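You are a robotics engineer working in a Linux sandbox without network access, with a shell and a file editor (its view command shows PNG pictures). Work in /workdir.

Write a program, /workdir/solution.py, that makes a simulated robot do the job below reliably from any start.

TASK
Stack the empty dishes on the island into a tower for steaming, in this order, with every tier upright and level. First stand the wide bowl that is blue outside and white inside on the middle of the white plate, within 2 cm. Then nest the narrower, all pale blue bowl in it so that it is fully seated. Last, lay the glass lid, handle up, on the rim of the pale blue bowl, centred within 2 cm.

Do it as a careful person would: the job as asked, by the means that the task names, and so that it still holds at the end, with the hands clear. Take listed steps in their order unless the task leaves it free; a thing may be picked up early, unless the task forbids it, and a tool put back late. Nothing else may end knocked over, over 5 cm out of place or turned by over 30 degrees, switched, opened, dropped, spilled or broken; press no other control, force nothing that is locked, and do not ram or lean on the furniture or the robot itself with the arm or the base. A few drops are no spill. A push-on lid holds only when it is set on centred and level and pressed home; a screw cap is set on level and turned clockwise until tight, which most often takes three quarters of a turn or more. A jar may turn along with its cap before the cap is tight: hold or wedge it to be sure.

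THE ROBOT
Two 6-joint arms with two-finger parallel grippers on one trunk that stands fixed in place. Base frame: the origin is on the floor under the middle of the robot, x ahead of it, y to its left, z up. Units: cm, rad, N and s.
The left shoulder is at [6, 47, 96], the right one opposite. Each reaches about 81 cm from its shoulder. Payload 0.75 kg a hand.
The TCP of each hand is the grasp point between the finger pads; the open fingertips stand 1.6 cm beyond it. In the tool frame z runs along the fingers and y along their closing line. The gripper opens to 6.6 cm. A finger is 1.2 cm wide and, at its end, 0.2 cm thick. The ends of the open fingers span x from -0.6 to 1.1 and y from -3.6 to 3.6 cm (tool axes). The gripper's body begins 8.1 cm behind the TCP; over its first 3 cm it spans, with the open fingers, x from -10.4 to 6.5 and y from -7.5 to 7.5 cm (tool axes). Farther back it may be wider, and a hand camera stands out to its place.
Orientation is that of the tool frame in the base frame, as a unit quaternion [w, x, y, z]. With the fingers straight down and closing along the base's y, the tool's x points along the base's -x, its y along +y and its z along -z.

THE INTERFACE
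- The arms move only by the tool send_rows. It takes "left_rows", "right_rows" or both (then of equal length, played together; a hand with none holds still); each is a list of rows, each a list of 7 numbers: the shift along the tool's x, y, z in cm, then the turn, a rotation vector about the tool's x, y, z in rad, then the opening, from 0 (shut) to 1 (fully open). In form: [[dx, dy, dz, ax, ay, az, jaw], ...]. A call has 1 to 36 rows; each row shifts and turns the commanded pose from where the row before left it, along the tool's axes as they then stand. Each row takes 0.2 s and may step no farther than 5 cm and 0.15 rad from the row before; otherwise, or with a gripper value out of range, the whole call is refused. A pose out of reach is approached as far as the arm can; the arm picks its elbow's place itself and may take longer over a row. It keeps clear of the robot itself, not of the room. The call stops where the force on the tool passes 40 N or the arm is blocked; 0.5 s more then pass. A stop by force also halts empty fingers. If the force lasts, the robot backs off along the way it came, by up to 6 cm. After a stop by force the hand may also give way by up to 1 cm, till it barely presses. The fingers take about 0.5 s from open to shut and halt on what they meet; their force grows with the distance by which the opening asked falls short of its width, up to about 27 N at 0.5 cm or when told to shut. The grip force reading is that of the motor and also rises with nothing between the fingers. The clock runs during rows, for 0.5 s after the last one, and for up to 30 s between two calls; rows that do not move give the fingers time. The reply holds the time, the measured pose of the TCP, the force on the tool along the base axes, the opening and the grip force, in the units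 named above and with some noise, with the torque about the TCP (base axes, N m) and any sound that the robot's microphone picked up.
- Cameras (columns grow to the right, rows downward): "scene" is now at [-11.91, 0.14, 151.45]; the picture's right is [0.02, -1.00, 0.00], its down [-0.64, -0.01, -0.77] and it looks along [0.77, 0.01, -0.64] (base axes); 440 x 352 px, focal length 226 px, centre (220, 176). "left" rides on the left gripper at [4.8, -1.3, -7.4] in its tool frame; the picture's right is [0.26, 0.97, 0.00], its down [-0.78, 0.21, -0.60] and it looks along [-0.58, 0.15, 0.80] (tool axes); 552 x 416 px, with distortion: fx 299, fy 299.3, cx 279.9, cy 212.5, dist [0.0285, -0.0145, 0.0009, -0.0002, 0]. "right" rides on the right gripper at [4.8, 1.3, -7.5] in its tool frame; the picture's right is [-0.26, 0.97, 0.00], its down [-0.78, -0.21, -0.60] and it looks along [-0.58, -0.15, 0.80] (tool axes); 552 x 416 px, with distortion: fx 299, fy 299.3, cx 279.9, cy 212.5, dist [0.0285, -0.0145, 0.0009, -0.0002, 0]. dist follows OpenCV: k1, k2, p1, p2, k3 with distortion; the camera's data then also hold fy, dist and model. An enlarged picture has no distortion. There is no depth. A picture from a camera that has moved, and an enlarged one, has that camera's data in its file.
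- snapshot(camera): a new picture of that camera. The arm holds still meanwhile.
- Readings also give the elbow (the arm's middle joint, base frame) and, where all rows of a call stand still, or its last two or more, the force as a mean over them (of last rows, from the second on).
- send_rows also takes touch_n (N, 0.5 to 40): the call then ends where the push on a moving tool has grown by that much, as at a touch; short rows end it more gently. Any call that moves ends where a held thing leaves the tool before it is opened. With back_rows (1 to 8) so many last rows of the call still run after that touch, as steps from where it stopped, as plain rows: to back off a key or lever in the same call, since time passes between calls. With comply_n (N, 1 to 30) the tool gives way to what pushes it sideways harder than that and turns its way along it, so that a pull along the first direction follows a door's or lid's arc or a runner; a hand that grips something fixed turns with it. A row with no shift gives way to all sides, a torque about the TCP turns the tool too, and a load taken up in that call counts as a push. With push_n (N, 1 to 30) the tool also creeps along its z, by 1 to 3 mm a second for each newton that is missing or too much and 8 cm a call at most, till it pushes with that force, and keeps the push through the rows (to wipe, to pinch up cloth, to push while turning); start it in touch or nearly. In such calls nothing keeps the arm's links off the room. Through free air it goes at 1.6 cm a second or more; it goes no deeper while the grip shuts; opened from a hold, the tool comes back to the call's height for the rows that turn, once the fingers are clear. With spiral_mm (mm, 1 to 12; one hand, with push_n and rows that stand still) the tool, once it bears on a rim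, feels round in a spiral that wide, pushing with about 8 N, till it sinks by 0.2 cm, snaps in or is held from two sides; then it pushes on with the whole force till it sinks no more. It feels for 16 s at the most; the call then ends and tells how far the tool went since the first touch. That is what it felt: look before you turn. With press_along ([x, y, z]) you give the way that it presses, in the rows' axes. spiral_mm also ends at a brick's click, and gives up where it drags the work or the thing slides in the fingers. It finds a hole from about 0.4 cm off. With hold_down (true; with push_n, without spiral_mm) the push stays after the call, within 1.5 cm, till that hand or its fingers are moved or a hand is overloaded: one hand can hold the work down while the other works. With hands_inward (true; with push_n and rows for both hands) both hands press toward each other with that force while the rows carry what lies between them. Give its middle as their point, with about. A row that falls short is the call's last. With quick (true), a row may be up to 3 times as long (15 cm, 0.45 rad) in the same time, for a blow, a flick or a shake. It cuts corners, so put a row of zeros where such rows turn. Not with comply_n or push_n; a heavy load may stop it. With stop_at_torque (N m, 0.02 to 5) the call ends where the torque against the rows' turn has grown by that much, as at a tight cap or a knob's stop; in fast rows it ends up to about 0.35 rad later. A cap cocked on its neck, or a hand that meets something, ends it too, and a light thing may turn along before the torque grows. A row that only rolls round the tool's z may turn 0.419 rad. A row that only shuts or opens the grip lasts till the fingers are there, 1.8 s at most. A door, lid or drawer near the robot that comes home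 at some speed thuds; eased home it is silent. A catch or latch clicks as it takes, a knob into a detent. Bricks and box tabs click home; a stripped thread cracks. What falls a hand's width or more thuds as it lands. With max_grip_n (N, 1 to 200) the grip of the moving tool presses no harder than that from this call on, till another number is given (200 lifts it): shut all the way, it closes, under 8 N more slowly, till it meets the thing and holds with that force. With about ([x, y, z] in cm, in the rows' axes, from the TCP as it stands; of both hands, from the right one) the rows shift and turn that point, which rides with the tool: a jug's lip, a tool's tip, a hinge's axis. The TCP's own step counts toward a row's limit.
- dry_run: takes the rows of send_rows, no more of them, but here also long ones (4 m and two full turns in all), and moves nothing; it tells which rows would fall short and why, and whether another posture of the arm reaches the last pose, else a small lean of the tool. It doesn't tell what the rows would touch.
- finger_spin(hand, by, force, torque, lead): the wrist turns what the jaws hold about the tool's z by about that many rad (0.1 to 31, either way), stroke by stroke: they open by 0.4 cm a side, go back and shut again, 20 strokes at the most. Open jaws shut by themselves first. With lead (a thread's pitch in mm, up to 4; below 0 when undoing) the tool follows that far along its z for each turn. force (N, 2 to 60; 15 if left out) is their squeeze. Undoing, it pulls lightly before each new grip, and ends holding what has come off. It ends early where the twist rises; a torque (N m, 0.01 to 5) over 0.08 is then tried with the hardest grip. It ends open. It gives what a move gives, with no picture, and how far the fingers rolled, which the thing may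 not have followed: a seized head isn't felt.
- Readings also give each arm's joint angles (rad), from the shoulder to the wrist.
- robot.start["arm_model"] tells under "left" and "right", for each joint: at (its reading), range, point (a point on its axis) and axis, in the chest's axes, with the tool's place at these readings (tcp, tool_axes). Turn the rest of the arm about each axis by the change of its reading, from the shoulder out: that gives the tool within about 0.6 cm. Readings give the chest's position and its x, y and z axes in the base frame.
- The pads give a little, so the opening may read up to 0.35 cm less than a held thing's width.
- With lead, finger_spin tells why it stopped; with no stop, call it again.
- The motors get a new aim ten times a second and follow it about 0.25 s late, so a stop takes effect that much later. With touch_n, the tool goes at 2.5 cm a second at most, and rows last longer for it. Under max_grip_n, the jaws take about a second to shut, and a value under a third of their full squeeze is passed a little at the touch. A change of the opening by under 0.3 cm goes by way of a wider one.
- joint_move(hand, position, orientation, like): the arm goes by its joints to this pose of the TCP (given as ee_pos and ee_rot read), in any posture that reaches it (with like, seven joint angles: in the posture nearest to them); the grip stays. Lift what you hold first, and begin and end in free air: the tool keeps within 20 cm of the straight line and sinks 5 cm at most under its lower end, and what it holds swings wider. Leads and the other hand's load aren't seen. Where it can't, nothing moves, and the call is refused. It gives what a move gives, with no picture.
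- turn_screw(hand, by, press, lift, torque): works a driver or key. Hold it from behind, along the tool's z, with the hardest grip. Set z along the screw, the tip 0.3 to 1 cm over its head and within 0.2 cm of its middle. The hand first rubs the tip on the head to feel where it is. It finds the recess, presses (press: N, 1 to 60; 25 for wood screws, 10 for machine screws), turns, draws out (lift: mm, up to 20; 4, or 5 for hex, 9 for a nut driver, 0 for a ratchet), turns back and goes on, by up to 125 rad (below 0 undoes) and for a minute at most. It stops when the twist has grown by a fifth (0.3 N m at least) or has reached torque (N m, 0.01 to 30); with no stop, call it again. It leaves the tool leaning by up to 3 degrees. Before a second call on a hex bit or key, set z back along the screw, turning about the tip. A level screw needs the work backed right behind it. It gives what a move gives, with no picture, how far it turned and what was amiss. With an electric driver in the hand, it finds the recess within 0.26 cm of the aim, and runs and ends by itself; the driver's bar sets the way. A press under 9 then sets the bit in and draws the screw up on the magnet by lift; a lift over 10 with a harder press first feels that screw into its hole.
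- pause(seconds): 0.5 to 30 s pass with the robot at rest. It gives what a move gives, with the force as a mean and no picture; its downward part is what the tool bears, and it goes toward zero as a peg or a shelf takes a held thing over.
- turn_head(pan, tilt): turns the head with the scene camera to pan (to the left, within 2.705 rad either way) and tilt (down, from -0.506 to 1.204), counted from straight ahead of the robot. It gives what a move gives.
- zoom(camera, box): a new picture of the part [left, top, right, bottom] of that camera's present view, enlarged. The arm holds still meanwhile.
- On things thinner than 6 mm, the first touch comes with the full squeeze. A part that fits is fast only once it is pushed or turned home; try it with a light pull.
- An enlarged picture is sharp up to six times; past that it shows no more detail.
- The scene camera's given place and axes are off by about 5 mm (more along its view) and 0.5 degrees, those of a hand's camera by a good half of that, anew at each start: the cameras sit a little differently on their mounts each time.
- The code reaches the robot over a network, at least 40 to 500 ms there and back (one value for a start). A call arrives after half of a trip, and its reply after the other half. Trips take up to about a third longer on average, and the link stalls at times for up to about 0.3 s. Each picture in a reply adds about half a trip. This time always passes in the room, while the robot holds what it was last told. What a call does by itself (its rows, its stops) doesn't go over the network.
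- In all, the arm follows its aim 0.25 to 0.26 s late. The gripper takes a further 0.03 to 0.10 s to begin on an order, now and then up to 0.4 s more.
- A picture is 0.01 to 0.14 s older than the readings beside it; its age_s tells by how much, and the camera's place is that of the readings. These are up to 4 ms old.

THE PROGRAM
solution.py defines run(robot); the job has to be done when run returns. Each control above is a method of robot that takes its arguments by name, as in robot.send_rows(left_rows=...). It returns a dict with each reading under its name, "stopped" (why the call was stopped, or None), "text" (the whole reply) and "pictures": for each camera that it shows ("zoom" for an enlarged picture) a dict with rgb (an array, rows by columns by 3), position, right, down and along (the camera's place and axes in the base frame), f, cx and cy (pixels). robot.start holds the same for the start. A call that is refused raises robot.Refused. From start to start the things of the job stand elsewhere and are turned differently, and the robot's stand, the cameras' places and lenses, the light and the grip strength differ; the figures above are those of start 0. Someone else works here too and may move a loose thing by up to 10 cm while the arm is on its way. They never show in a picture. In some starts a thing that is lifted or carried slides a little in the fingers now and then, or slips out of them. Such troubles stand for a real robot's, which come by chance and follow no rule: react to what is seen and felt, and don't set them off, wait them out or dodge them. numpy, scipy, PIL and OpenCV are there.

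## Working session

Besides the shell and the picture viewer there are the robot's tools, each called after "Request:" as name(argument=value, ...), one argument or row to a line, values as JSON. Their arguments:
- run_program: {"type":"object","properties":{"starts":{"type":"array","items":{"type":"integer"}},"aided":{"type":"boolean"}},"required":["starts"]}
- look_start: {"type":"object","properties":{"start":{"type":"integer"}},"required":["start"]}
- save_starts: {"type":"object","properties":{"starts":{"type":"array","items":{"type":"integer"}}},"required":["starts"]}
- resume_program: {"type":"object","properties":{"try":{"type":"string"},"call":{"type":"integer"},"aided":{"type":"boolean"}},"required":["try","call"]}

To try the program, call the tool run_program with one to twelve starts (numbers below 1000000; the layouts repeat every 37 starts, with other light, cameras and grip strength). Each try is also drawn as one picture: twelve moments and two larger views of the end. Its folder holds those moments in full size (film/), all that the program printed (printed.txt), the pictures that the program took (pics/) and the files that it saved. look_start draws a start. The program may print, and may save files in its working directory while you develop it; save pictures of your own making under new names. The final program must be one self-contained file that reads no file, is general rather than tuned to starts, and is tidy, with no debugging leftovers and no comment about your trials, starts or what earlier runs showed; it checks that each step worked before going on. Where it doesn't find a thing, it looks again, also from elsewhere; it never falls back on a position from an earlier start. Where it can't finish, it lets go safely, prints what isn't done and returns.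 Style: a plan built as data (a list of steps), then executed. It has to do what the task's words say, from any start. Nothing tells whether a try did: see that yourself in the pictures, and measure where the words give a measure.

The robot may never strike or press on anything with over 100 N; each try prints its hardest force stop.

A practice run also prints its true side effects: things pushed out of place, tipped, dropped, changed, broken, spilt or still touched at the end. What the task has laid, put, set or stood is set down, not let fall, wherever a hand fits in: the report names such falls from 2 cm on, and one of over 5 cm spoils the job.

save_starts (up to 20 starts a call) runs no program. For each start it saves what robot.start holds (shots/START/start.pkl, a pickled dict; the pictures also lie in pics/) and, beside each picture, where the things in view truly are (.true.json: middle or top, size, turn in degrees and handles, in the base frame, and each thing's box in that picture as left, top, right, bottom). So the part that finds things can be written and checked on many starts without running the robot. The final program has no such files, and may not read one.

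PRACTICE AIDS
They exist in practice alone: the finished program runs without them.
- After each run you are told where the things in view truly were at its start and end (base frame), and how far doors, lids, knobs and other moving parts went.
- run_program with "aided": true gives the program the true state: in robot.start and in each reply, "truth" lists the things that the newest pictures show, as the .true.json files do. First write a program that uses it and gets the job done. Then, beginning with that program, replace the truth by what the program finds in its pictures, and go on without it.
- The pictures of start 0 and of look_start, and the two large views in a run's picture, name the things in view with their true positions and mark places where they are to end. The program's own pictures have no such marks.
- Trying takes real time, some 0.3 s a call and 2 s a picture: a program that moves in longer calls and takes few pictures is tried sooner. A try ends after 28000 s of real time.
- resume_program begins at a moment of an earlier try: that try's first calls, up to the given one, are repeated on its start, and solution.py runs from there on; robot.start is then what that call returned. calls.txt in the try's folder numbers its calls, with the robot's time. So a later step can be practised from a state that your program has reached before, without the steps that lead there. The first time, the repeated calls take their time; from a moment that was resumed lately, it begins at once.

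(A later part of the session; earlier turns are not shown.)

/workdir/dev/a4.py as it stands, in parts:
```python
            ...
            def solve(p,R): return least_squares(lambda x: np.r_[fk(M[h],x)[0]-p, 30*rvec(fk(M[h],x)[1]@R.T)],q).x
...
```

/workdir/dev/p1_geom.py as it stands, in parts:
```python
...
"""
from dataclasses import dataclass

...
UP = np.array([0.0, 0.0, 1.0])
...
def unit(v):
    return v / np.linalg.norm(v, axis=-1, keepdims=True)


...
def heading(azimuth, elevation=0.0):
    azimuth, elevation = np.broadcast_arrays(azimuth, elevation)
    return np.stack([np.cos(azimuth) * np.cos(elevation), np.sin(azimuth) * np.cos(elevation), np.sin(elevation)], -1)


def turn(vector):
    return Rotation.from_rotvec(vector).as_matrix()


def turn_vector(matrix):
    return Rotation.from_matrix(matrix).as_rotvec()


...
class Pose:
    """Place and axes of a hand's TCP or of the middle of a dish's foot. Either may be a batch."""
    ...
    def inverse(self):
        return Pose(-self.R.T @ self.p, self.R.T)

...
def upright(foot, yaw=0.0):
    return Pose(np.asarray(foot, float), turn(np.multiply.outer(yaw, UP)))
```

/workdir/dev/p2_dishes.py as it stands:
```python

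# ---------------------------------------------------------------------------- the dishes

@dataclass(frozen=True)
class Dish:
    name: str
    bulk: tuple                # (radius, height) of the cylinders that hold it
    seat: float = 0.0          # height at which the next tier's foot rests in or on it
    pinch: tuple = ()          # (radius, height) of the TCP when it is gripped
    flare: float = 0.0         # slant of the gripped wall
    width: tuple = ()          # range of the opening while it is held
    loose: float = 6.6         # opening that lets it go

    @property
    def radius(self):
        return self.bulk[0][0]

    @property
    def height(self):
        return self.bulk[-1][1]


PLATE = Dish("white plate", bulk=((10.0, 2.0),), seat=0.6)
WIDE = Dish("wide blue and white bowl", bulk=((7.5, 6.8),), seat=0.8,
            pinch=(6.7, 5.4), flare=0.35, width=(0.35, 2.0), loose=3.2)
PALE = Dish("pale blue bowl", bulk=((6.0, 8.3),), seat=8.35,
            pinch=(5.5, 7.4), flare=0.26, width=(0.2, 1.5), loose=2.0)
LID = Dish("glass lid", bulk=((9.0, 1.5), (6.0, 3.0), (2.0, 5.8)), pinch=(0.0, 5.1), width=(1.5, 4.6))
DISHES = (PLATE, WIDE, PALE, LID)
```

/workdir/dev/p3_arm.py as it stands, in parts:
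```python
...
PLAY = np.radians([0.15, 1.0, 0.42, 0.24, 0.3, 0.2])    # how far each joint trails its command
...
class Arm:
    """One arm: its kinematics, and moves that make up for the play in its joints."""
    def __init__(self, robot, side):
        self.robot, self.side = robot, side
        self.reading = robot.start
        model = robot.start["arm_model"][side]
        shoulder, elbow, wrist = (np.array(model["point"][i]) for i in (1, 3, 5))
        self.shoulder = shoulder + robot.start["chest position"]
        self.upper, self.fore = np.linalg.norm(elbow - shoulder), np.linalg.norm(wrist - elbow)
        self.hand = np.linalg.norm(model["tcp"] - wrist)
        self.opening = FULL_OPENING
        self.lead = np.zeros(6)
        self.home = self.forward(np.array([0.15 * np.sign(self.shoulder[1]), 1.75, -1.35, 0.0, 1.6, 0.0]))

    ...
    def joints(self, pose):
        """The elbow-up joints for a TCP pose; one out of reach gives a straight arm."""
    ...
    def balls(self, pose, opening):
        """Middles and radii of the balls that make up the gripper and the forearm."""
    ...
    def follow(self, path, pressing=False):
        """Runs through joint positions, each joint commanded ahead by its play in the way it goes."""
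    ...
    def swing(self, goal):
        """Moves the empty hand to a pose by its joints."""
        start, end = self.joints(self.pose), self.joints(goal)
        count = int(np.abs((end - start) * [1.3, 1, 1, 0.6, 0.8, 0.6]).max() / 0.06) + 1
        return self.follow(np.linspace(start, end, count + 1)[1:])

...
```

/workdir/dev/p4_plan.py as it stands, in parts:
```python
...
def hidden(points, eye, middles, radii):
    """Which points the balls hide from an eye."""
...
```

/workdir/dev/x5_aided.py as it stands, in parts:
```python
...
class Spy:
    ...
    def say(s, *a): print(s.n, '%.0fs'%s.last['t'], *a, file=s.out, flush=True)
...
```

```bash
cd /workdir; for s in 0 1 2; do echo "== $s"; sed 's/  */ /g; s/\[ /[/g; s/ \]/]/g' runs/009_start$s/log.txt | cut -c1-170; done
```

```text
== 0
9 12s START side[65.5 5. 91.4]t0 cere[49.1 -24.3 91.4]t0 pale[58. 23.3 91.45]t0 sauc[73.1 -17.1 91.4]t0
10 12s CARRY cere right cost 0.3 lean 0 [49.1 -24.3 91.4] [48.1 -4. 91.4]
19 23s at [-0.1 0.04 -0.1] [0. 0. 0.]
21 25s shut 0.96 [-0.3 0.2 0.1] 2 rel [0.3 0.38 -0.1]
24 27s lift 0.96 [-0.4 0.2 0.1] 2 rel [0.23 0.39 -0.14]
27 30s hover 0.96 [-0.1 0.2 2.5] 3 rel [0.23 0.34 -0.03]
33 34s low 0.96 [0. 0. 1.1] 3 rel [0.3 0.33 0.]
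35 36s down 0.92 [0.04 0. 0.04] [-0.1 0. 0.2] 3 rel [0.44 0.38 -0.11] [0.05 0.06 -0.54 0.22 -0.32 0.04]
38 39s open [0.03 0.08 0.03] [0.1 0. -0.] 0
43 48s end [0.1 0. -0.] 0 side[65.5 5. 91.4]t0 cere[48.2 -4. 91.4]t0 pale[58. 23.3 91.45]t0 sauc[73.1 -17.1 91.4]t0
44 48s CARRY cere left cost 2.4 lean 35 [48.2 -4. 91.4] [65.5 5. 92.]
51 58s MOVED before grip side[65.5 5. 91.4]t0 cere[49. -9.5 91.4]t0 pale[58. 23.3 91.45]t0 sauc[73.1 -17.1 91.4]t0
54 65s CARRY cere left cost 2.4 lean 35 [49. -9.5 91.4] [65.5 5. 92.]
62 77s at [0.05 -0.08 0.] [0. 0. 0.]
64 79s shut 1.08 [0.5 0.3 0.] 1 rel [0.39 0.49 -0.19]
67 82s lift 1.13 [0.5 -0.3 -0.7] 10 rel [0.3 0.04 0.93]
68 83s STOP stopped in row 3 (left hand): the force on the tool passed its limit at 40 N (the readings are from after the stop); the commanded pose is now the measured on
70 83s hover 1.13 [-14.6 -13.4 2.3] 11 rel [0.35 0.03 0.84]
74 90s STOP stopped in row 1 (left hand): the force on the tool passed its limit at 40 N (the readings are from after the stop); the commanded pose is now the measured on
80 94s low 1.12 [0.2 0.1 1.5] 9 rel [0.35 0.33 0.69]
82 97s down 1.08 [-0.05 -0.56 -0.8] [0. -0.3 0.2] 3 rel [0.14 0.68 -0.23] [0.17 1.47 -0.96 0.34 0.23 -0.45]
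85 99s open [-0.02 -0.56 -0.77] [0.2 -0.4 0.] 0
90 108s end [0.2 -0.4 0.] 0 side[65.7 5.2 91.4]t0 cere[65.7 4.6 92.]t0 pale[58. 23.3 91.45]t0 sauc[73.1 -17.1 91.4]t0
92 108s CARRY pale left cost 3.2 lean -55 [58. 23.3 91.45] [65.7 4.6 92.8]
103 120s at [-0.02 0.08 0.04] [0. 0. 0.]
105 122s shut 0.67 [-0.1 0.4 0.2] 4 rel [-0.06 0.12 -0.23]
108 125s lift 0.67 [-0.1 0.2 0.35] 5 rel [-0.18 0.01 -0.28]
114 132s hover 0.66 [-0.1 0.1 8.35] 5 rel [-0.12 -0.17 -0.3]
117 135s STOP stopped in row 4 (left hand): the force on the tool passed its limit at 40 N (the readings are from after the stop); the commanded pose is now the measured 
119 135s low 0.66 [0. 0. 5.05] 4 rel [-0.04 -0.15 -0.27]
121 139s down 0.65 [0.38 -0.04 0.14] [0.6 -0.2 0.35] 6 rel [-0.27 -0.26 -0.23] [-0.07 0.3 -1.9 -0.19 -0.24 0.28]
124 141s open [0.43 -0.15 0.29] [0.2 -0.2 0.05] 0
129 150s end [0.2 -0.2 0.05] 0 side[65.7 5.2 91.4]t0 cere[65.9 4.5 92.]t0 pale[65.9 4.4 92.85]t0 sauc[73.1 -17.1 91.4]t0
131 150s CARRY sauc right cost 1.8 lean -60 [73.1 -17.1 91.4] [48.1 -8. 91.4]
141 162s at [0.04 0.03 0.02] [0. 0. 0.]
143 164s shut 3.68 [-0.1 0.2 0.] 0 rel [0.16 0.18 -0.04]
146 168s lift 3.68 [0. -0.1 -0.5] 0 rel [0.15 0.1 -0.]
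147 169s STOP stopped in row 3 (right hand): the force on the tool passed its limit at 40 N (the readings are from after the stop); the commanded pose is now the measured
149 169s hover 3.68 [24.1 -8.8 7.5] 1 rel [0.16 0.1 -0.02]
150 170s STOP stopped in row 3 (right hand): the force on the tool passed its limit at 40 N (the readings are from after the stop); the commanded pose is now the measured
151 172s STOP stopped in row 4 (right hand): the force on the tool passed its limit at 40 N (the readings are from after the stop); the commanded pose is now the measured
153 172s low 3.67 [21.9 -7.8 0.3] 1 rel [0.07 0.2 0.2]
156 185s down 3.69 [0.48 -0.61 -0.09] [0.7 -0.8 -0.] 0 rel [-0.03 -0.06 0.18] [0.72 0.22 -0.07 3.19 0.28 -2.77]
159 188s open [0.48 -0.66 -0.09] [0.7 -0.8 -0.] 0
164 198s end [0.7 -0.8 -0.] 0 side[65.7 5.2 91.4]t0 cere[65.9 4.5 92.]t0 pale[65.9 4.4 92.85]t0 sauc[48.8 -8.8 91.4]t0
165 198s CARRY sauc left cost 2.2 lean -65 [48.8 -8.8 91.4] [65.9 4.4 101.2]
176 212s at [-0.07 -0.03 -0.05] [0. 0. 0.]
178 214s shut 3.82 [0. -0.1 0.] 0 rel [-0.15 -0.04 0.06]
182 219s lift 3.82 [0.2 -0.2 0.2] 1 rel [-0.25 -0.03 0.03]
184 224s STOP stopped in row 1 (left hand): the force on the tool passed its limit at 40 N (the readings are from after the stop); the commanded pose is now the measured 
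186 224s hover 3.84 [0.3 0.3 2.5] 1 rel [-0.39 0.22 -0.09]
188 227s STOP stopped in row 1 (left hand): the force on the tool passed its limit at 40 N (the readings are from after the stop); the commanded pose is now the measured 
190 228s STOP stopped in row 1 (left hand): the force on the tool passed its limit at 40 N (the readings are from after the stop); the commanded pose is now the measured 
192 228s low 3.84 [0.2 0. 0.] 0 rel [-0.4 0.18 -0.06]
194 230s down 3.84 [0.06 0.06 0.01] [0.1 0.1 0.] 1 rel [-0.38 0.24 -0.08] [-0.21 0.63 -0.73 -0.16 -0.06 0.22]
197 232s open [-0.03 0.03 -0.17] [0.1 0. 0.] 0
202 241s end [0.1 0. 0.] 0 side[65.7 5.2 91.4]t0 cere[65.9 4.5 92.]t0 pale[65.9 4.4 92.85]t0 sauc[66. 4.4 101.2]t0
203 241s DONE side[65.7 5.2 91.4]t0 cere[65.9 4.5 92.]t0 pale[65.9 4.4 92.85]t0 sauc[66. 4.4 101.2]t0
== 1
9 12s START side[66.9 10.3 91.4]t0 cere[47.4 -14.6 91.4]t0 pale[53. 28.6 91.45]t0 sauc[69. -11.4 91.4]t0
10 12s CARRY cere left cost 1.8 lean -45 [47.4 -14.6 91.4] [66.9 10.3 92.]
20 29s at [0.04 -0.08 0.02] [0. 0. 0.]
22 30s shut 1.19 [-1.1 -1.1 0.2] 4 rel [0.79 -1.54 -0.44]
23 33s STOP stopped in row 6 (left hand): the force on the tool passed its limit at 40 N (the readings are from after the stop); the commanded pose is now the measured on
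24 33s lift 1.2 [-0.5 -1. -2.1] 17 rel [0.95 -0.72 1.03]
25 34s STOP stopped in row 3 (left hand): the force on the tool passed its limit at 40 N (the readings are from after the stop); the commanded pose is now the measured on
27 34s hover 1.19 [-19.3 -24.5 0.2] 15 rel [0.83 -0.8 0.96]
28 37s STOP stopped in row 3 (left hand): the force on the tool passed its limit at 40 N (the readings are from after the stop); the commanded pose is now the measured on
29 45s STOP stopped in row 36 (left hand): the force on the tool passed its limit at 40 N (the readings are from after the stop); the commanded pose is now the measured o
31 45s low 1.12 [-1.3 -2.2 0.8] 6 rel [-0.04 -1.29 0.72]
33 48s down 1.11 [-0.56 -1.18 -0.56] [-0.6 -1.2 -0.2] 6 rel [-0.23 -1.36 0.58] [1.13 -1.02 -0.78 0.08 -0.68 1.06]
36 51s open [-0.58 -1.33 -0.75] [-1.4 -1.9 -0.4] 3
41 61s end [-1.3 -1.2 -0.3] 5 side[74.6 20.4 91.4]t0 cere[65.6 9.1 91.7]t5 pale[53. 28.6 91.45]t0 sauc[69. -11.4 91.4]t0
42 61s CARRY cere left cost 1.8 lean -40 [65.6 9.1 91.7] [74.6 20.4 92.]
51 73s at [0.14 -0.05 0.12] [0. 0. 0.]
53 75s shut 1.11 [-0.7 -0.6 0.1] 7 rel [0.8 -0.74 -0.22]
54 77s STOP stopped in row 4 (left hand): the force on the tool passed its limit at 40 N (the readings are from after the stop); the commanded pose is now the measured on
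55 77s lift 1.02 [-1. -0.2 -2.4] 18 rel [1.2 0.07 0.65]
56 78s STOP stopped in row 4 (left hand): the force on the tool passed its limit at 40 N (the readings are from after the stop); the commanded pose is now the measured on
58 78s hover 1.02 [-8.5 -10. 0.7] 17 rel [1.31 -0.05 0.65]
61 85s STOP stopped in row 4 (left hand): the force on the tool passed its limit at 40 N (the readings are from after the stop); the commanded pose is now the measured on
67 92s low 0.93 [-3.2 0.7 2.] 18 rel [0.85 0.09 0.52]
69 96s down 1.07 [-1.8 0.48 -0.44] [-1.8 0. 0.6] 10 rel [0.5 -0.56 -0.07] [-0.36 -3.43 4.44 0.88 3.17 0.71]
72 99s open [-1.73 0.26 -1.01] [-0.9 0. 0.] 0
77 108s end [-0.9 0. 0.] 0 side[74.6 20.4 91.4]t0 cere[73.7 20.4 92.]t0 pale[53. 28.6 91.45]t0 sauc[69. -11.4 91.4]t0
79 108s CARRY pale left cost 3.2 lean -55 [53. 28.6 91.45] [73.7 20.4 92.8]
88 120s at [0.12 0.08 0.28] [0.2 -0.2 0.]
90 122s shut 0.96 [-0.7 -0.8 0.7] 19 rel [-0.69 -0.93 -0.58]
93 126s lift 0.47 [0.2 -0.4 0.35] 19 rel [-0.57 -0.26 0.1]
96 132s STOP stopped in row 1 (left hand): the force on the tool passed its limit at 40 N (the readings are from after the stop); the commanded pose is now the measured o
98 132s hover 0.46 [0.9 -0.5 5.65] 19 rel [-1.15 -0.52 -0.09]
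100 134s STOP stopped in row 2 (left hand): the force on the tool passed its limit at 40 N (the readings are from after the stop); the commanded pose is now the measured 
101 136s STOP stopped in row 4 (left hand): the force on the tool passed its limit at 40 N (the readings are from after the stop); the commanded pose is now the measured 
103 136s low 0.46 [-0.1 0.1 4.45] 17 rel [-1.19 -0.54 -0.2]
105 140s down 0.47 [0.45 0.04 0.56] [0.5 -0.3 0.75] 18 rel [-1.13 -0.82 -0.23] [-0.3 -0.7 -2.21 -0.11 -0.24 1.56]
108 143s open [0.56 -0.08 0.78] [0.2 -0.1 0.15] 2
111 147s STOP stopped in row 4 (left hand): the force on the tool passed its limit at 40 N (the readings are from after the stop); the commanded pose is now the measured 
112 148s STOP stopped in row 3 (left hand): the force on the tool passed its limit at 40 N (the readings are from after the stop); the commanded pose is now the measured 
113 148s end [0.2 -0.1 0.05] 0 side[74.6 20.4 91.4]t0 cere[73.8 20.4 92.]t0 pale[73.9 20.3 92.85]t0 sauc[69. -11.4 91.4]t0
115 148s CARRY sauc right cost 1.2 lean -50 [69. -11.4 91.4] [46.4 0. 91.4]
123 160s at [0.01 0.16 0.02] [0. 0. 0.]
125 162s shut 3.69 [-0.1 0.1 0.] 0 rel [0.5 0.03 0.03]
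128 165s lift 3.69 [-0.2 0. -0.4] 1 rel [0.42 0.04 0.06]
129 166s STOP stopped in row 3 (right hand): the force on the tool passed its limit at 40 N (the readings are from after the stop); the commanded pose is now the measured
131 166s hover 3.69 [21.7 -11.3 1.] 1 rel [0.71 -0.01 0.12]
138 176s low 3.69 [0.4 -0.1 2.] 2 rel [0.13 -0.33 -0.01]
140 179s down 3.69 [0.3 -0.01 -0.02] [0.2 0. -0.] 0 rel [0.18 -0.3 -0.11] [0.37 -1.39 -0.91 -0.19 -0.36 -0.38]
143 181s open [0.25 0.04 -0.13] [0.2 0. -0.] 0
148 192s end [0.2 0. -0.] 0 side[74.6 20.4 91.4]t0 cere[73.8 20.4 92.]t0 pale[73.9 20.3 92.85]t0 sauc[46.6 0. 91.4]t0
149 192s CARRY sauc left cost 2.0 lean -60 [46.6 0. 91.4] [73.9 20.3 101.2]
161 207s at [-0.09 0.08 -0.9] [-0.2 -0.5 0.]
163 209s shut 3.84 [-0.9 -1.6 0.6] 4 rel [-0.45 -1.65 -0.33]
166 214s lift 3.87 [-0.4 -1.6 0.9] 5 rel [-0.88 -1.3 -0.26]
169 222s STOP stopped in row 2 (left hand): the force on the tool passed its limit at 40 N (the readings are from after the stop); the commanded pose is now the measured 
171 222s hover 3.87 [0.3 -1.1 0.5] 6 rel [-0.6 -0.87 0.11]
172 224s STOP stopped in row 2 (left hand): the force on the tool passed its limit at 40 N (the readings are from after the stop); the commanded pose is now the measured 
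173 226s STOP stopped in row 2 (left hand): the force on the tool passed its limit at 40 N (the readings are from after the stop); the commanded pose is now the measured 
175 226s low 3.87 [0.1 -0.3 0.5] 6 rel [-0.6 -0.87 0.17]
177 228s down 3.87 [-0.07 -0.51 0.14] [-0.1 -0.6 0.1] 4 rel [-0.52 -0.92 0.18] [0.45 1.11 -1.88 0.33 -0.67 1.35]
180 230s open [0.02 -0.31 -0.15] [-0.1 -0.4 0.] 0
181 232s STOP stopped in row 3 (left hand): the force on the tool passed its limit at 40 N (the readings are from after the stop); the commanded pose is now the measured 
185 239s end [-0.1 -0.3 0.] 0 side[74.6 20.4 91.4]t0 cere[73.8 20.4 92.]t0 pale[73.8 20.4 92.85]t0 sauc[73.8 20. 101.2]t0
186 239s DONE side[74.6 20.4 91.4]t0 cere[73.8 20.4 92.]t0 pale[73.8 20.4 92.85]t0 sauc[73.8 20. 101.2]t0
== 2
9 8s START side[48.9 5. 91.4]t0 cere[37.9 -13. 91.4]t0 pale[41.9 25. 91.45]t0 sauc[63. -19.4 91.4]t0
10 8s CARRY cere left cost 0.5 lean -10 [37.9 -13. 91.4] [48.9 5. 92.]
17 21s MOVED before grip side[48.9 5. 91.4]t0 cere[40.9 -17.9 91.4]t0 pale[41.9 25. 91.45]t0 sauc[63. -19.4 91.4]t0
20 29s CARRY cere right cost 0.6 lean 20 [40.9 -17.9 91.4] [48.9 5. 92.]
28 39s at [-0.03 0.13 0.13] [0. 0. 0.]
30 42s shut 1.0 [-0.1 0.7 0.] 0 rel [0.04 0.49 0.16]
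33 44s lift 0.99 [0.1 0.4 0.1] 1 rel [-0.1 0.45 0.08]
36 49s hover 0.99 [0.3 0.5 3.5] 0 rel [-0.25 0.43 0.17]
42 54s low 0.99 [-0.2 -0.1 1.2] 0 rel [-0.14 0.47 0.14]
44 57s down 0.99 [0.05 0.08 0.19] [0.1 0. 0.2] 1 rel [-0.17 0.35 0.16] [-0.16 -1.59 -0.97 0.23 -0.53 -0.]
47 60s open [0.11 0.17 0.15] [0.2 0. 0.] 0
52 69s end [0.2 0. 0.] 0 side[48.9 5. 91.4]t0 cere[49.1 5. 92.]t0 pale[41.9 25. 91.45]t0 sauc[63. -19.4 91.4]t0
54 69s CARRY pale left cost 0.6 lean -15 [41.9 25. 91.45] [49.1 5. 92.8]
62 79s at [0.14 0.01 -0.05] [0. 0. 0.]
64 82s shut 0.53 [0.2 0. 0.] 1 rel [-0.18 0.16 -0.11]
66 85s lift 0.5 [0.3 0.6 -0.55] 3 rel [-0.25 0.39 0.07]
69 89s hover 0.5 [0.6 0.5 7.65] 4 rel [-0.37 0.42 0.23]
77 97s low 0.5 [0. 0.1 1.35] 4 rel [-0.32 0.44 0.16]
79 99s down 0.53 [0.03 -0.05 -0.31] [0.1 -0.2 0.05] 0 rel [-0.41 0.25 -0.1] [-0.14 -1.11 -0.65 0.01 -0.3 0.27]
82 102s open [-0.05 -0.12 -0.29] [0.1 -0.2 0.05] 0
87 112s end [0.1 -0.2 0.05] 0 side[48.9 5. 91.4]t0 cere[49.1 4.9 92.]t0 pale[49.2 4.8 92.85]t0 sauc[63. -19.4 91.4]t0
89 112s CARRY sauc right cost 1.0 lean -50 [63. -19.4 91.4] [49.2 4.8 101.2]
99 124s at [0.05 0.02 0.11] [0. 0. 0.]
101 126s shut 3.69 [-0.1 0.1 0.] 0 rel [0.24 0.2 0.05]
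104 131s lift 3.69 [-0.1 -0.1 -0.4] 1 rel [0.23 0.11 -0.02]
109 137s hover 3.69 [0. -0.1 1.9] 0 rel [0.17 -0.07 -0.03]
114 141s low 3.69 [-0.1 0. 1.2] 0 rel [0.12 -0.03 -0.08]
116 144s down 3.69 [0.11 -0.14 0.06] [0.1 -0.1 0.] 0 rel [0.18 0. -0.07] [-0.03 0.26 -0.21 0.01 0.26 0.13]
119 146s open [0.21 -0.33 0.18] [0.1 -0.1 0.] 0
124 157s end [0.1 -0.1 0.] 0 side[48.9 5. 91.4]t0 cere[49.1 4.9 92.]t0 pale[49.2 4.8 92.85]t0 sauc[49.3 4.7 101.2]t0
125 157s DONE side[48.9 5. 91.4]t0 cere[49.1 4.9 92.]t0 pale[49.2 4.8 92.85]t0 sauc[49.3 4.7 101.2]t0
```

```bash
cd /workdir
cd dev; cat > x7.py <<'EOF'

def run(robot):
    b = Spy(robot)
    a = Arm(b,'right'); Arm(b,'left').swing(Arm(b,'left').home)
    global PLAY
    for bend in (0.7,0.5,0.4,0.3,0.2):
        q0 = np.array([0.75, 0.42+bend/2, -bend, 0, 1.0, 0])
        for i in range(4):
            if a.follow(np.linspace(a.joints(a.pose), q0, 12)[1:]): break
        o=[]
        for n in (6,2):
          for ds,de in ((1,1),(-1,-1),(1,-1),(-1,1)):
            q=a.joints(a.pose); d=np.array([0,ds*.03,de*.05,0,ds*.03+de*.05,0])
            ok=a.follow(np.linspace(q,q+d,n+1)[1:])
            f=np.array(a.reading['right_ft_force']); o.append('%s%.0f,%.0f'%('' if ok else 'STOP ',f@heading(q[0]),f[2]))
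        b.say('B',bend, ' | '.join(o))
EOF
cat p1_geom.py p2_dishes.py p3_arm.py p4_plan.py x5_aided.py x7.py > ../solution.py
```

```text
(no output)
```

Request:
run_program(
  starts=[1,4,26],
  aided=true,
)

```text
start 1: the program ran to its end; ended at 82 s after 46 calls; force stops 4, the hardest at 40 N; side effects: none; picture: runs/010_start1/film.png
truly, at the start (base frame, cm): cereal bowl middle [47.4, -14.6, 94.8], turned -172.0 degrees; side plate middle [66.9, 10.3, 92.4], turned 4.0 degrees; pale blue serving bowl middle [53.0, 28.6, 95.6], turned -90.0 degrees; spare bowl top [47.4, -14.6, 92.2], turned -172.0 degrees; saucepan lid middle [69.0, -11.4, 94.3], turned -90.0 degrees; vent key middle [43.1, -25.2, 92.0], slid to -0.0 (shut 0.0, open 0.2)
truly, at the end (base frame, cm): cereal bowl middle [47.4, -14.6, 94.8], turned -172.0 degrees; side plate middle [66.9, 10.3, 92.4], turned 4.0 degrees; pale blue serving bowl middle [53.0, 28.6, 95.6], turned -90.0 degrees; spare bowl top [47.4, -14.6, 92.2], turned -172.0 degrees; saucepan lid middle [69.0, -11.4, 94.3], turned -90.0 degrees; island spoon drawer middle [55.4, 6.0, 75.5], slid to 0.0 (shut 0.0, open 36.0); downdraft vent middle [78.6, -25.6, 81.1], slid to -0.0 (shut 0.0, open 20.0)
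truly, parts that move: vent key slides from 0 (shut) to 2 (open) mm: -0 at the start, -0 to -0 on the way, -0 at the end; island spoon drawer slides from 0 (shut) to 360 (open) mm: 0 at the start, 0 to 0 on the way, 0 at the end; downdraft vent slides from 0 (shut) to 200 (open) mm: -0 at the start, -0 to -0 on the way, -0 at the end

start 4: the program ran to its end; ended at 76 s after 46 calls; force stops 0; side effects: none; picture: runs/010_start4/film.png
truly, at the start (base frame, cm): cereal bowl middle [32.0, -19.0, 94.8], turned -172.0 degrees; side plate middle [43.5, 5.0, 92.4], turned -90.0 degrees; pale blue serving bowl middle [36.5, 25.0, 95.6], turned -90.0 degrees; spare bowl top [32.0, -19.0, 92.2], turned -172.0 degrees; saucepan lid middle [52.5, -15.0, 94.3], turned -90.0 degrees; vent key middle [33.1, -45.2, 92.0], slid to -0.0 (shut 0.0, open 0.2)
truly, at the end (base frame, cm): cereal bowl middle [32.0, -19.0, 94.8], turned -172.0 degrees; side plate middle [43.5, 5.0, 92.4], turned -90.0 degrees; pale blue serving bowl middle [36.5, 25.0, 95.6], turned -90.0 degrees; spare bowl top [32.0, -19.0, 92.2], turned -172.0 degrees; saucepan lid middle [52.5, -15.0, 94.3], turned -90.0 degrees; island spoon drawer middle [45.4, -14.0, 75.5], slid to 0.0 (shut 0.0, open 36.0); wooden spoon middle [65.4, 62.0, 92.2], turned -5.0 degrees; serving spoon middle [65.5, 55.0, 92.5], turned -10.0 degrees
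truly, parts that move: vent key slides from 0 (shut) to 2 (open) mm: -0 at the start, -0 to -0 on the way, -0 at the end; island spoon drawer slides from 0 (shut) to 360 (open) mm: 0 at the start, 0 to 0 on the way, 0 at the end; island utensil drawer slides from 0 (shut) to 360 (open) mm: 0 at the start, 0 to 0 on the way, 0 at the end

start 26: the program ran to its end; ended at 83 s after 46 calls; force stops 3, the hardest at 40 N; side effects: none; picture: runs/010_start26/film.png
truly, at the start (base frame, cm): cereal bowl middle [52.5, -18.2, 94.8], turned 65.0 degrees; side plate middle [65.0, 2.9, 92.4], turned -90.0 degrees; pale blue serving bowl middle [58.0, 22.9, 95.6], turned -90.0 degrees; spare bowl top [52.5, -18.2, 92.2], turned 65.0 degrees; saucepan lid middle [74.0, -17.1, 94.3], turned -90.0 degrees; skillet middle [58.3, -57.4, 100.5], turned 100.0 degrees; near burner grate middle [61.8, -57.1, 94.1], turned -90.0 degrees
truly, at the end (base frame, cm): cereal bowl middle [52.5, -18.2, 94.8], turned 65.0 degrees; side plate middle [65.0, 2.9, 92.4], turned -90.0 degrees; pale blue serving bowl middle [58.0, 22.9, 95.6], turned -90.0 degrees; spare bowl top [52.5, -18.2, 92.2], turned 65.0 degrees; saucepan lid middle [74.0, -17.1, 94.3], turned -90.0 degrees; island spoon drawer middle [60.4, 1.0, 75.5], slid to 0.0 (shut 0.0, open 36.0)
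truly, parts that move: island spoon drawer slides from 0 (shut) to 360 (open) mm: 0 at the start, 0 to 0 on the way, 0 at the end
```

```bash
cd /workdir; for s in 1 4 26; do echo "== $s"; grep ' B ' runs/010_start$s/log.txt; grep -c 'STOP stopped' runs/010_start$s/log.txt; done; grep -m1 'STOP stopped' runs/009_start0/log.txt;  grep -h 'STOP stopped' runs/009_start?/log.txt | sed 's/.*hand)//' | sort | uniq -c
```

```text
== 1
10 21s B 0.7 1,-8 | 6,8 | 32,6 | -28,-8 | -1,-9 | 5,8 | 31,6 | -29,-10
19 36s B 0.5 -4,-11 | 6,7 | 38,10 | -31,-10 | 0,-8 | 7,8 | 37,10 | -33,-12
28 52s B 0.4 2,-5 | 7,9 | STOP 25,9 | -34,-12 | -1,-9 | -4,3 | STOP -27,-8 | -36,-11
37 66s B 0.3 0,-8 | 3,6 | STOP 21,10 | -22,-5 | 0,-9 | 7,8 | STOP -33,-10 | -34,-10
46 82s B 0.2 -1,-8 | 10,8 | 30,9 | -31,-10 | -0,-9 | 3,6 | 37,9 | -32,-10
4
== 4
10 20s B 0.7 1,-8 | 2,6 | 24,2 | -26,-7 | 2,-7 | 3,6 | 29,5 | -26,-7
19 34s B 0.5 3,-8 | 2,6 | 35,8 | -30,-10 | 3,-7 | 2,6 | 34,8 | -28,-9
28 48s B 0.4 3,-7 | 4,7 | 36,8 | -31,-10 | 1,-8 | -22,-5 | 35,8 | -31,-9
37 62s B 0.3 4,-8 | -3,3 | 17,-1 | -30,-10 | 21,2 | 2,6 | 38,9 | -28,-8
46 76s B 0.2 23,3 | 3,6 | 37,8 | -28,-8 | 2,-8 | -2,4 | 36,9 | -28,-8
0
== 26
10 23s B 0.7 3,-9 | 0,6 | 31,6 | -27,-8 | 1,-9 | 5,7 | 31,7 | -28,-8
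19 38s B 0.5 6,-8 | 6,8 | 36,8 | -32,-10 | 2,-9 | 5,8 | 36,8 | -31,-10
28 53s B 0.4 0,-9 | 6,8 | STOP 4,3 | -33,-12 | 2,-9 | 6,7 | STOP 19,7 | -24,-6
37 68s B 0.3 17,-2 | 1,7 | STOP -7,-2 | -34,-9 | 4,-8 | 4,7 | 35,8 | -34,-10
46 83s B 0.2 1,-8 | -25,-5 | 37,8 | -26,-9 | 1,-8 | -23,-5 | 30,5 | -15,-1
3
68 83s STOP stopped in row 3 (left hand): the force on the tool passed its limit at 40 N (the readings are from after the stop); the commanded pose is now the measured one
     26 : the force on the tool passed its limit at 40 N (the readings are from after the stop); the commanded pose is now the measured one
```

```bash
cd /workdir
cat > dev/sheet.py <<'EOF'
import pickle,sys,numpy as np,cv2,re,glob
def load(d):
    L=pickle.load(open(d+'/log.pkl','rb'))
    for e in L:
        if e['pic']['rgb'].ndim<3: e['pic']['rgb']=cv2.imdecode(e['pic']['rgb'],cv2.IMREAD_COLOR)
        e['run']=d.split('/')[-1]
    return L
def sheet(ims, cols, out='/workdir/pics/z.png', size=(390,300), labels=None):
    ims=[cv2.resize(i,size,interpolation=cv2.INTER_AREA).copy() for i in ims]
    if labels:
        for i,l in zip(ims,labels): cv2.putText(i,l,(4,14),0,0.45,(0,0,0),3,cv2.LINE_AA); cv2.putText(i,l,(4,14),0,0.45,(255,255,0),1,cv2.LINE_AA)
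    while len(ims)%cols: ims.append(np.zeros_like(ims[0]))
    cv2.imwrite(out,np.vstack([np.hstack(ims[i:i+cols]) for i in range(0,len(ims),cols)])[...,::-1])
if __name__=='__main__':
    L=[e for d in sorted(glob.glob(sys.argv[1])) for e in load(d) if re.search(sys.argv[2],e['tag'])]
    w=int(sys.argv[4]) if len(sys.argv)>4 else 390
    sheet([e['pic']['rgb'] for e in L],int(sys.argv[3]),size=(w,int(w*.78)),labels=[f"{e['run'][4:]} {e['n']} {e['tag']}" for e in L])
EOF
python3 dev/sheet.py 'runs/009_start[12]' '^(preh|hover_|low_)' 5 310
```

```text
(no output)
```

View /workdir/pics/z.png

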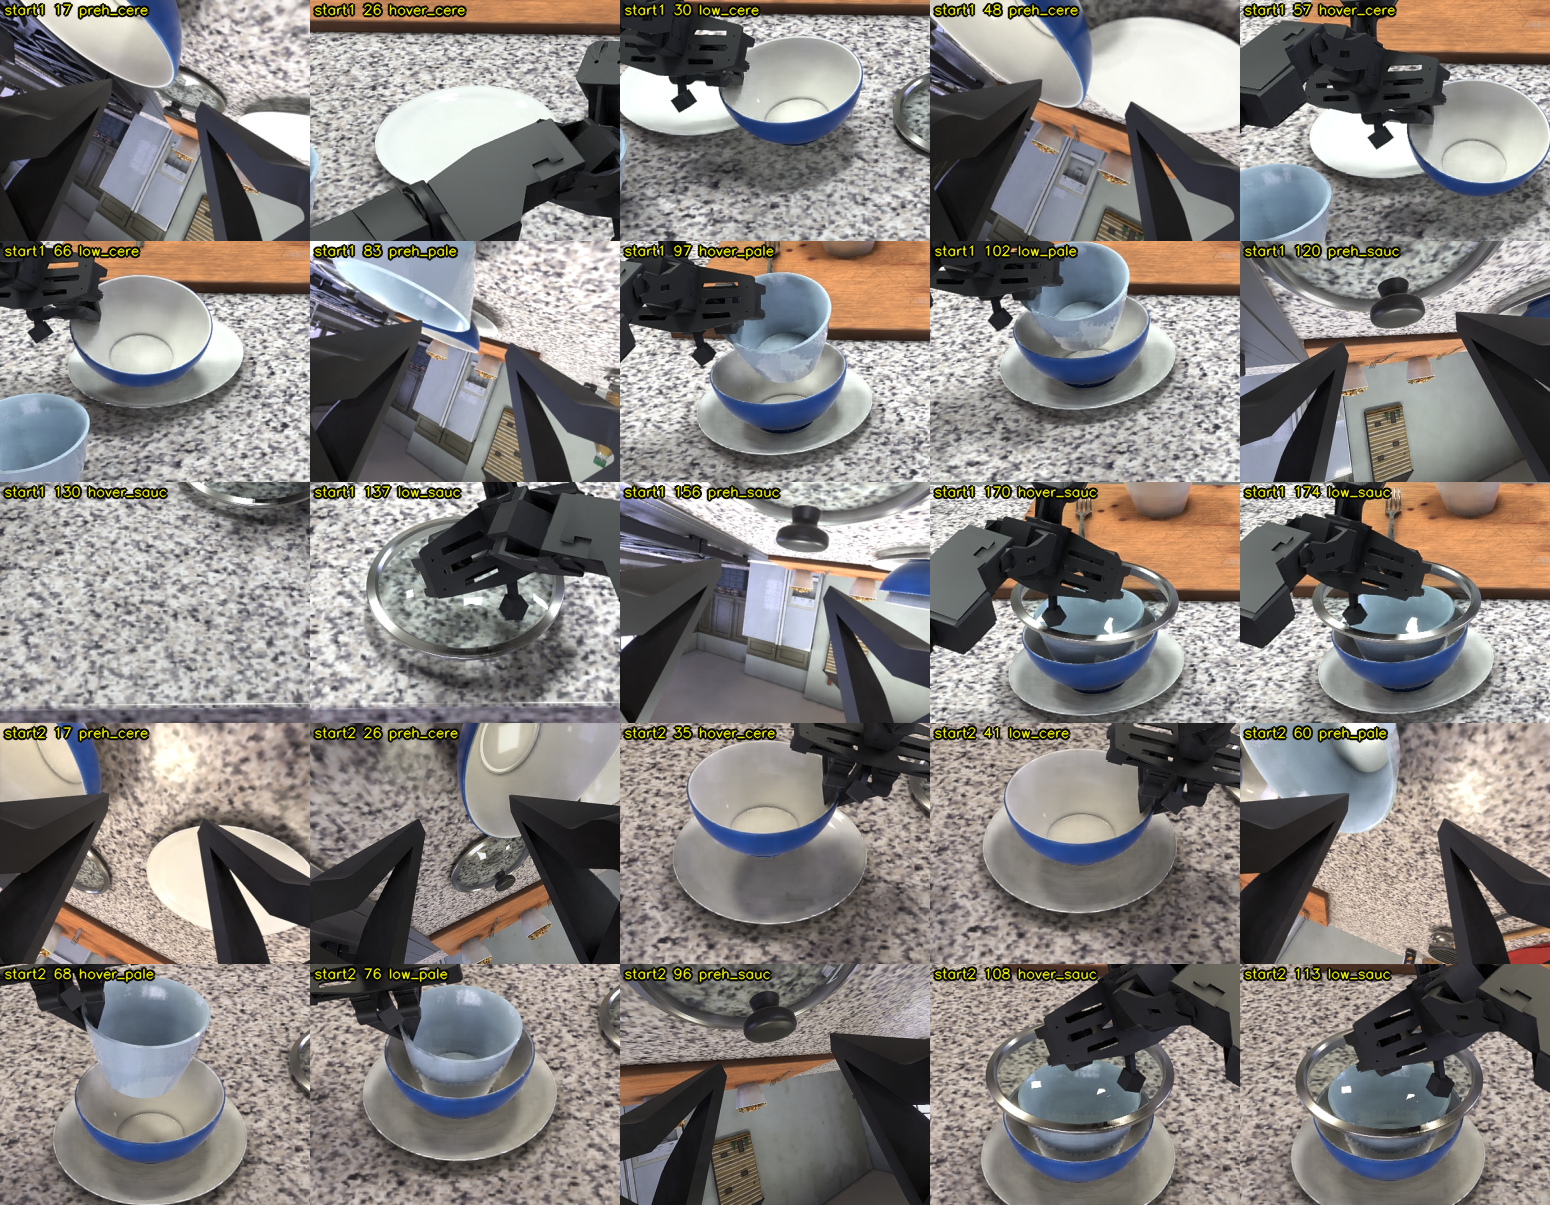

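```bash
cd /workdir/dev; cat > p2_dishes.py <<'EOF'

# ---------------------------------------------------------------------------- the dishes

@dataclass(frozen=True)
class Dish:
    """A round dish. All pairs are (radius, height above the foot)."""
    name: str
    outline: tuple             # its opaque, convex part, from the bottom up
    rings: tuple               # circles that show as edges
    bulk: tuple                # cylinders that hold it, the widest first
    seat: float = 0.0          # height at which the next tier's foot rests in or on it
    pinch: tuple = ()          # where it is gripped: the middle of the rim, or the knob
    flare: float = 0.0         # slant of the gripped wall
    width: tuple = ()          # least and greatest opening of fingers that hold it
    loose: float = 6.6         # opening that lets it go

    @property
    def radius(self):
        return self.bulk[0][0]

    @property
    def height(self):
        return self.bulk[-1][1]


PLATE = Dish("white plate", outline=((5.5, 0.0), (9.9, 1.8), (9.9, 1.95)), rings=(), bulk=((10.0, 2.0),), seat=0.6)
WIDE = Dish("wide blue and white bowl",
            outline=((3.6, 0.7), (5.0, 1.6), (6.0, 2.7), (6.75, 4.0), (7.2, 5.3), (7.45, 6.6)),
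            rings=((7.25, 6.78), (3.4, 0.9)), bulk=((7.5, 6.8),), seat=0.8,
            pinch=(7.5, 6.8), flare=0.35, width=(0.35, 2.0), loose=3.2)
PALE = Dish("pale blue bowl",
            outline=((3.1, 0.0), (3.7, 0.7), (4.3, 2.3), (5.0, 5.0), (5.9, 8.2)),
            rings=((5.75, 8.3), (3.2, 0.6)), bulk=((6.0, 8.3),), seat=8.35,
            pinch=(5.75, 8.3), flare=0.26, width=(0.2, 1.5), loose=2.0)
LID = Dish("glass lid", outline=((1.5, 4.6), (1.95, 5.0), (1.95, 5.4), (1.5, 5.8)),
           rings=((9.0, 0.6), (7.9, 1.3)), bulk=((9.0, 1.5), (6.0, 3.0), (2.0, 5.8)),
           pinch=(0.0, 5.1), width=(1.5, 4.6))
DISHES = (PLATE, WIDE, PALE, LID)

EOF
cat > p5_fit.py <<'EOF'

# ---------------------------------------------------------------------------- fitting a dish to a picture

class View:
    """A picture without distortion, with its camera."""

    def __init__(self, picture):
        self.eye = np.array(picture["position"], float)
        self.axes = np.array([picture["right"], picture["down"], picture["along"]], float)
        self.f, self.centre = picture["f"], np.array([picture["cx"], picture["cy"]])
        self.rgb = picture["rgb"].astype(np.float32)
        self.size = np.array(self.rgb.shape[1::-1])

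    def depth(self, points):
        return (points - self.eye) @ self.axes[2]

    def pixels(self, points):
        local = (points - self.eye) @ self.axes.T
        return self.centre + self.f * local[..., :2] / np.maximum(local[..., 2:], 1e-3)

    def holds(self, pixels):
        return ((pixels > 2) & (pixels < self.size - 3)).all(-1)

    @cached_property
    def gradients(self):
        """Squares and product (xx, xy, yy) of the colour gradient."""
        smooth = cv2.GaussianBlur(self.rgb, (0, 0), 0.8)
        gx, gy = (cv2.Sobel(smooth, cv2.CV_32F, *order, scale=1 / 8) for order in ((1, 0), (0, 1)))
        return np.dstack([(gx * gx).mean(2), (gx * gy).mean(2), (gy * gy).mean(2)])


def sample(image, pixels):
    grid = pixels.reshape(len(pixels), -1, 2).astype(np.float32)
    values = cv2.remap(image, grid, None, cv2.INTER_LINEAR)
    return values.reshape(pixels.shape[:-1] + image.shape[2:])


def circle(radius, height, count=120):
    return radius * heading(np.linspace(0, 2 * np.pi, count, endpoint=False)) + height * UP


def walled_off(points, eye, dish, pose):
    """Which points the wall of a dish hides from an eye."""
    rays = points[:, None] + np.arange(0.5, 30, 0.25)[:, None] * unit(eye - points)[:, None]
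    local = (rays - pose.p) @ pose.R
    radii, heights = np.transpose(dish.outline)
    inside = np.hypot(local[..., 0], local[..., 1]) < np.interp(local[..., 2], heights, radii, left=0)
    return (np.diff(inside) & (local[:, 1:, 2] < heights[-1] + 0.4)).any(1)


def edges(view, dish, pose, spacing=5.0):
    """Points of a dish that should show as edges, and the edges' directions in the picture."""
    body = pose.points(np.vstack([circle(*level) for level in dish.outline]))
    body = body[view.depth(body) > 1.0]
    loops = [pose.points(circle(*ring)) for ring in dish.rings]
    if len(body) > 2:
        loops.append(body[cv2.convexHull(view.pixels(body).astype(np.float32), returnPoints=False)[:, 0]])
    points, directions = [], []
    for number, loop in enumerate(loops):
        loop = np.vstack([loop, loop[:1]])
        pixels = np.clip(view.pixels(loop), -view.size, 2 * view.size)
        run = np.r_[0, np.linalg.norm(np.diff(pixels, axis=0), axis=1).cumsum()]
        at = np.arange(0, run[-1], spacing)[:, None] + [-2, 0, 2]
        spots = np.stack([np.interp(at, run, axis, period=run[-1]) for axis in loop.T], -1)
        seen = view.holds(view.pixels(spots[:, 1])) & (view.depth(spots[:, 1]) > 1.5)
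        if number < len(dish.rings) and dish.rings[number][1] < dish.outline[-1][1] - 1:
            seen &= ~walled_off(spots[:, 1], view.eye, dish, pose)
        points.append(spots[seen, 1])
        directions.append(unit(view.pixels(spots[seen, 2]) - view.pixels(spots[seen, 0])))
    return np.vstack(points or [np.zeros((0, 3))]), np.vstack(directions or [np.zeros((0, 2))])


def edge_profiles(view, pixels, along, across, reach):
    """How much the picture looks like an edge running `along`, and how steep it is, out to `reach` pixels across."""
    offsets = np.arange(-reach, reach + 1.0)[:, None, None] * across[:, None, None]
    xx, xy, yy = np.moveaxis(sample(view.gradients, pixels[:, None, None] + offsets
                                    + np.arange(-6, 7, 1.5)[:, None] * along[:, None, None]), -1, 0)
    nx, ny = across.T[:, :, None, None]
    steep = np.maximum(nx * nx * xx + 2 * nx * ny * xy + ny * ny * yy, 0)
    straight = (steep - 3 * (xx + yy - steep)) / (xx + yy + 2.0)
    return np.maximum(straight, -0.5).mean(-1), np.sqrt(steep).mean(-1)


def edge_peaks(straight, steep):
    """Likely edges in the profiles: the profile's number, the offset in pixels and a weight."""
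    before, here, after = steep[:, :-2], steep[:, 1:-1], steep[:, 2:]
    row, column = np.nonzero((here > before) & (here >= after) & (straight[:, 1:-1] > 0.2))
    before, here, after = before[row, column], here[row, column], after[row, column]
    offset = column + 1 - steep.shape[1] // 2 + 0.5 * (before - after) / (before - 2 * here + after)
    return row, offset, straight[row, column + 1]


@dataclass
class Fit:
    pose: Pose
    support: float             # share of the edges in view that the picture bears out
    count: int                 # number of edge points in view
    doubt: np.ndarray = None   # covariance of the shift (x, y, z) and the tilt (about x, y)


def fit_dish(view, dish, guess, spread, pivot=None, balls=None, others=()):
    """The pose of a dish that best explains the edges in a view.

    `spread` tells how far it may be from the guess: shifted in x, y, z and tilted about x, y round `pivot`.
    `balls` (an arm) and `others` (pairs of dish and pose) hide parts of it.
    """
    pivot = guess.p if pivot is None else pivot
    spread = np.array(spread, float) + 1e-4
    rng = np.random.default_rng(0)
    state = np.zeros(5)

    def posed(state):
        shift, tilt = np.split(state * spread, [3])
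        R = turn([*tilt, 0.0])
        return Pose(pivot + shift + R @ (guess.p - pivot), R @ guess.R)

    for narrowing in (2.5, 1.0, 0.4, 0.0, 0.0):
        pose = posed(state)
        points, along = edges(view, dish, pose)
        seen = np.ones(len(points), bool)
        if balls is not None and len(points):
            seen &= ~hidden(points, view.eye, *balls)
        for other, other_pose in others:
            seen &= ~walled_off(points, view.eye, other, other_pose)
        if seen.sum() < 15:
            return Fit(guess, 0.0, 0)
        points, along = points[seen], along[seen]
        across, pixels = along[:, ::-1] * [1, -1], view.pixels(points)
        local = pose.inverse().points(points)
        slopes = np.stack([((view.pixels(posed(state + 0.01 * d).points(local)) - pixels) * across).sum(1) / 0.01
                           for d in np.eye(5)], 1)
        reach = int(np.clip(narrowing * np.percentile(np.linalg.norm(slopes, axis=1), 80), 5, 90))
        row, offset, weight = edge_peaks(*edge_profiles(view, pixels, along, across, reach))
        if len(row) < 15:
            return Fit(guess, 0.0, len(points))
        slack = 1.0 + reach / 25

        def agreement(steps):
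            """For each step of the state and each peak, how well the peak fits."""
            return weight * np.exp(-0.5 * ((steps @ slopes[row].T - offset) / slack) ** 2)

        steps = np.zeros((1, 5))
        if narrowing:
            picks = rng.choice(len(row), (1500, 2 + (spread > 0.01).sum() // 2), p=weight / weight.sum())
            A = slopes[row[picks]]
            wanted = np.swapaxes(A, 1, 2) @ offset[picks][..., None] - 4 * state[:, None]
            steps = np.vstack([steps, np.linalg.solve(np.swapaxes(A, 1, 2) @ A + 4 * np.eye(5), wanted)[..., 0]])
        for keep in (20, 20, 20, 20, 1, 1):
            best = np.maximum.reduceat(agreement(steps), np.flatnonzero(np.diff(row, prepend=-1)), axis=1)
            steps = steps[np.argsort(PRIOR * ((state + steps) ** 2).sum(1) - best.sum(1))[:keep]]
            A = np.swapaxes(agreement(steps)[..., None] * slopes[row], 1, 2) / (2 * PRIOR * slack ** 2)
            normal = A @ slopes[row] + np.eye(5)
            steps = np.linalg.solve(normal, (A @ offset - state)[..., None])[..., 0]
        state = state + steps[0]
    borne_out = np.unique(row[np.abs(slopes[row] @ steps[0] - offset) < 2.0])
    return Fit(posed(state), len(borne_out) / len(points), len(points), np.linalg.inv(normal[0]) * np.outer(spread, spread))

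PRIOR = 1.5
EOF
sed -i 's/^from dataclasses import dataclass/from dataclasses import dataclass\nfrom functools import cached_property/' p1_geom.py
cat > vlib.py <<'EOF'
import sys,glob,pickle,re,time,types,json
from sheet import load, sheet
exec(''.join(open('/workdir/dev/'+f).read() for f in ['p1_geom.py','p2_dishes.py','p3_arm.py','p4_plan.py','p5_fit.py']))
np.set_printoptions(precision=2,suppress=True,linewidth=200)
TRUE = {PLATE:'side plate', WIDE:'cereal bowl', PALE:'pale blue serving bowl', LID:'saucepan lid'}
KEY = {v[:4]:k for k,v in TRUE.items()}
RB=types.SimpleNamespace(start=pickle.load(open('/workdir/shots/0/start.pkl','rb')))
ARMS={s:Arm(RB,s) for s in ('left','right')}
def tfoot(e,d): return np.array(e['T'][TRUE[d]]['centre'],float)-d.height/2*UP
def armat(e,side):
    a=ARMS[side]; a.reading=e['r']; return a
def draw(view,dish,pose,im=None,col=(255,0,0),scale=2,balls=None,others=()):
    if im is None: im=cv2.resize(view.rgb.astype(np.uint8),None,fx=scale,fy=scale,interpolation=cv2.INTER_CUBIC)
    P,_=edges(view,dish,pose)
    seen=np.ones(len(P),bool)
    if balls is not None and len(P): seen&=~hidden(P,view.eye,*balls)
    for o,op in others: seen&=~walled_off(P,view.eye,o,op)
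    for u in view.pixels(P[seen]): cv2.circle(im,tuple(int(x*16) for x in (u+.5)*scale-.5),20,col,-1,cv2.LINE_AA,4)
    return im
EOF
cat > v1.py <<'EOF'
from vlib import *
L=[e for e in load('../runs/005_start11') if e['tag'].endswith('z')]
K={'wide':WIDE,'pale':PALE,'lid':LID,'plate':PLATE}
ims=[];lab=[]
for e in L:
    d=K[re.match('[a-z]+',e['tag']).group()]
    if e['tag'] in('lid0z','plate0z','plate25z'): continue
    v=View(e['pic']); a=armat(e,'right' if d in (WIDE,LID) else 'left'); B=a.balls(a.pose,6.6)
    B=(B[0][10:][B[1][10:]<2.3],B[1][10:][B[1][10:]<2.3])
    t0=time.time(); g=upright(tfoot(e,d))
    f=fit_dish(v,d,g,[1,1,1,.07,.07],g.p+d.height*UP)
    print(e['tag'],f.pose.p-g.p,np.degrees(turn_vector(f.pose.R)),round(f.support,2),f.count,'%.2fs'%(time.time()-t0))
    ims.append(draw(v,d,f.pose)); lab.append(e['tag'])
sheet(ims,3,size=(600,453),labels=lab)
EOF
python3 v1.py
```

```text
wide0z [-0.68  0.66  0.61] [1.55 1.15 0.  ] 0.84 530 0.23s
wide25z [-0.36  0.32  0.66] [3.37 0.14 0.  ] 0.79 469 0.15s
wide50z [-0.2  -0.31  0.77] [3.46 0.92 0.  ] 0.67 344 0.12s
pale0z [0.21 0.33 0.68] [ 0.52 -0.5   0.  ] 0.8 496 0.25s
pale25z [-0.15  0.37  0.75] [ 0.1  -2.24  0.  ] 0.79 361 0.12s
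pale50z [-0.75  0.    0.75] [-0.43 -0.99  0.  ] 0.86 303 0.11s
lid25z [-0.29  0.27  0.4 ] [3.13 1.12 0.  ] 0.6 389 0.16s
lid50z [-0.48 -0.46  0.77] [3.93 1.34 0.  ] 0.7 396 0.19s
plate50z [-0.36 -0.41  0.86] [-0.88 -0.73  0.  ] 0.98 193 0.08s
```

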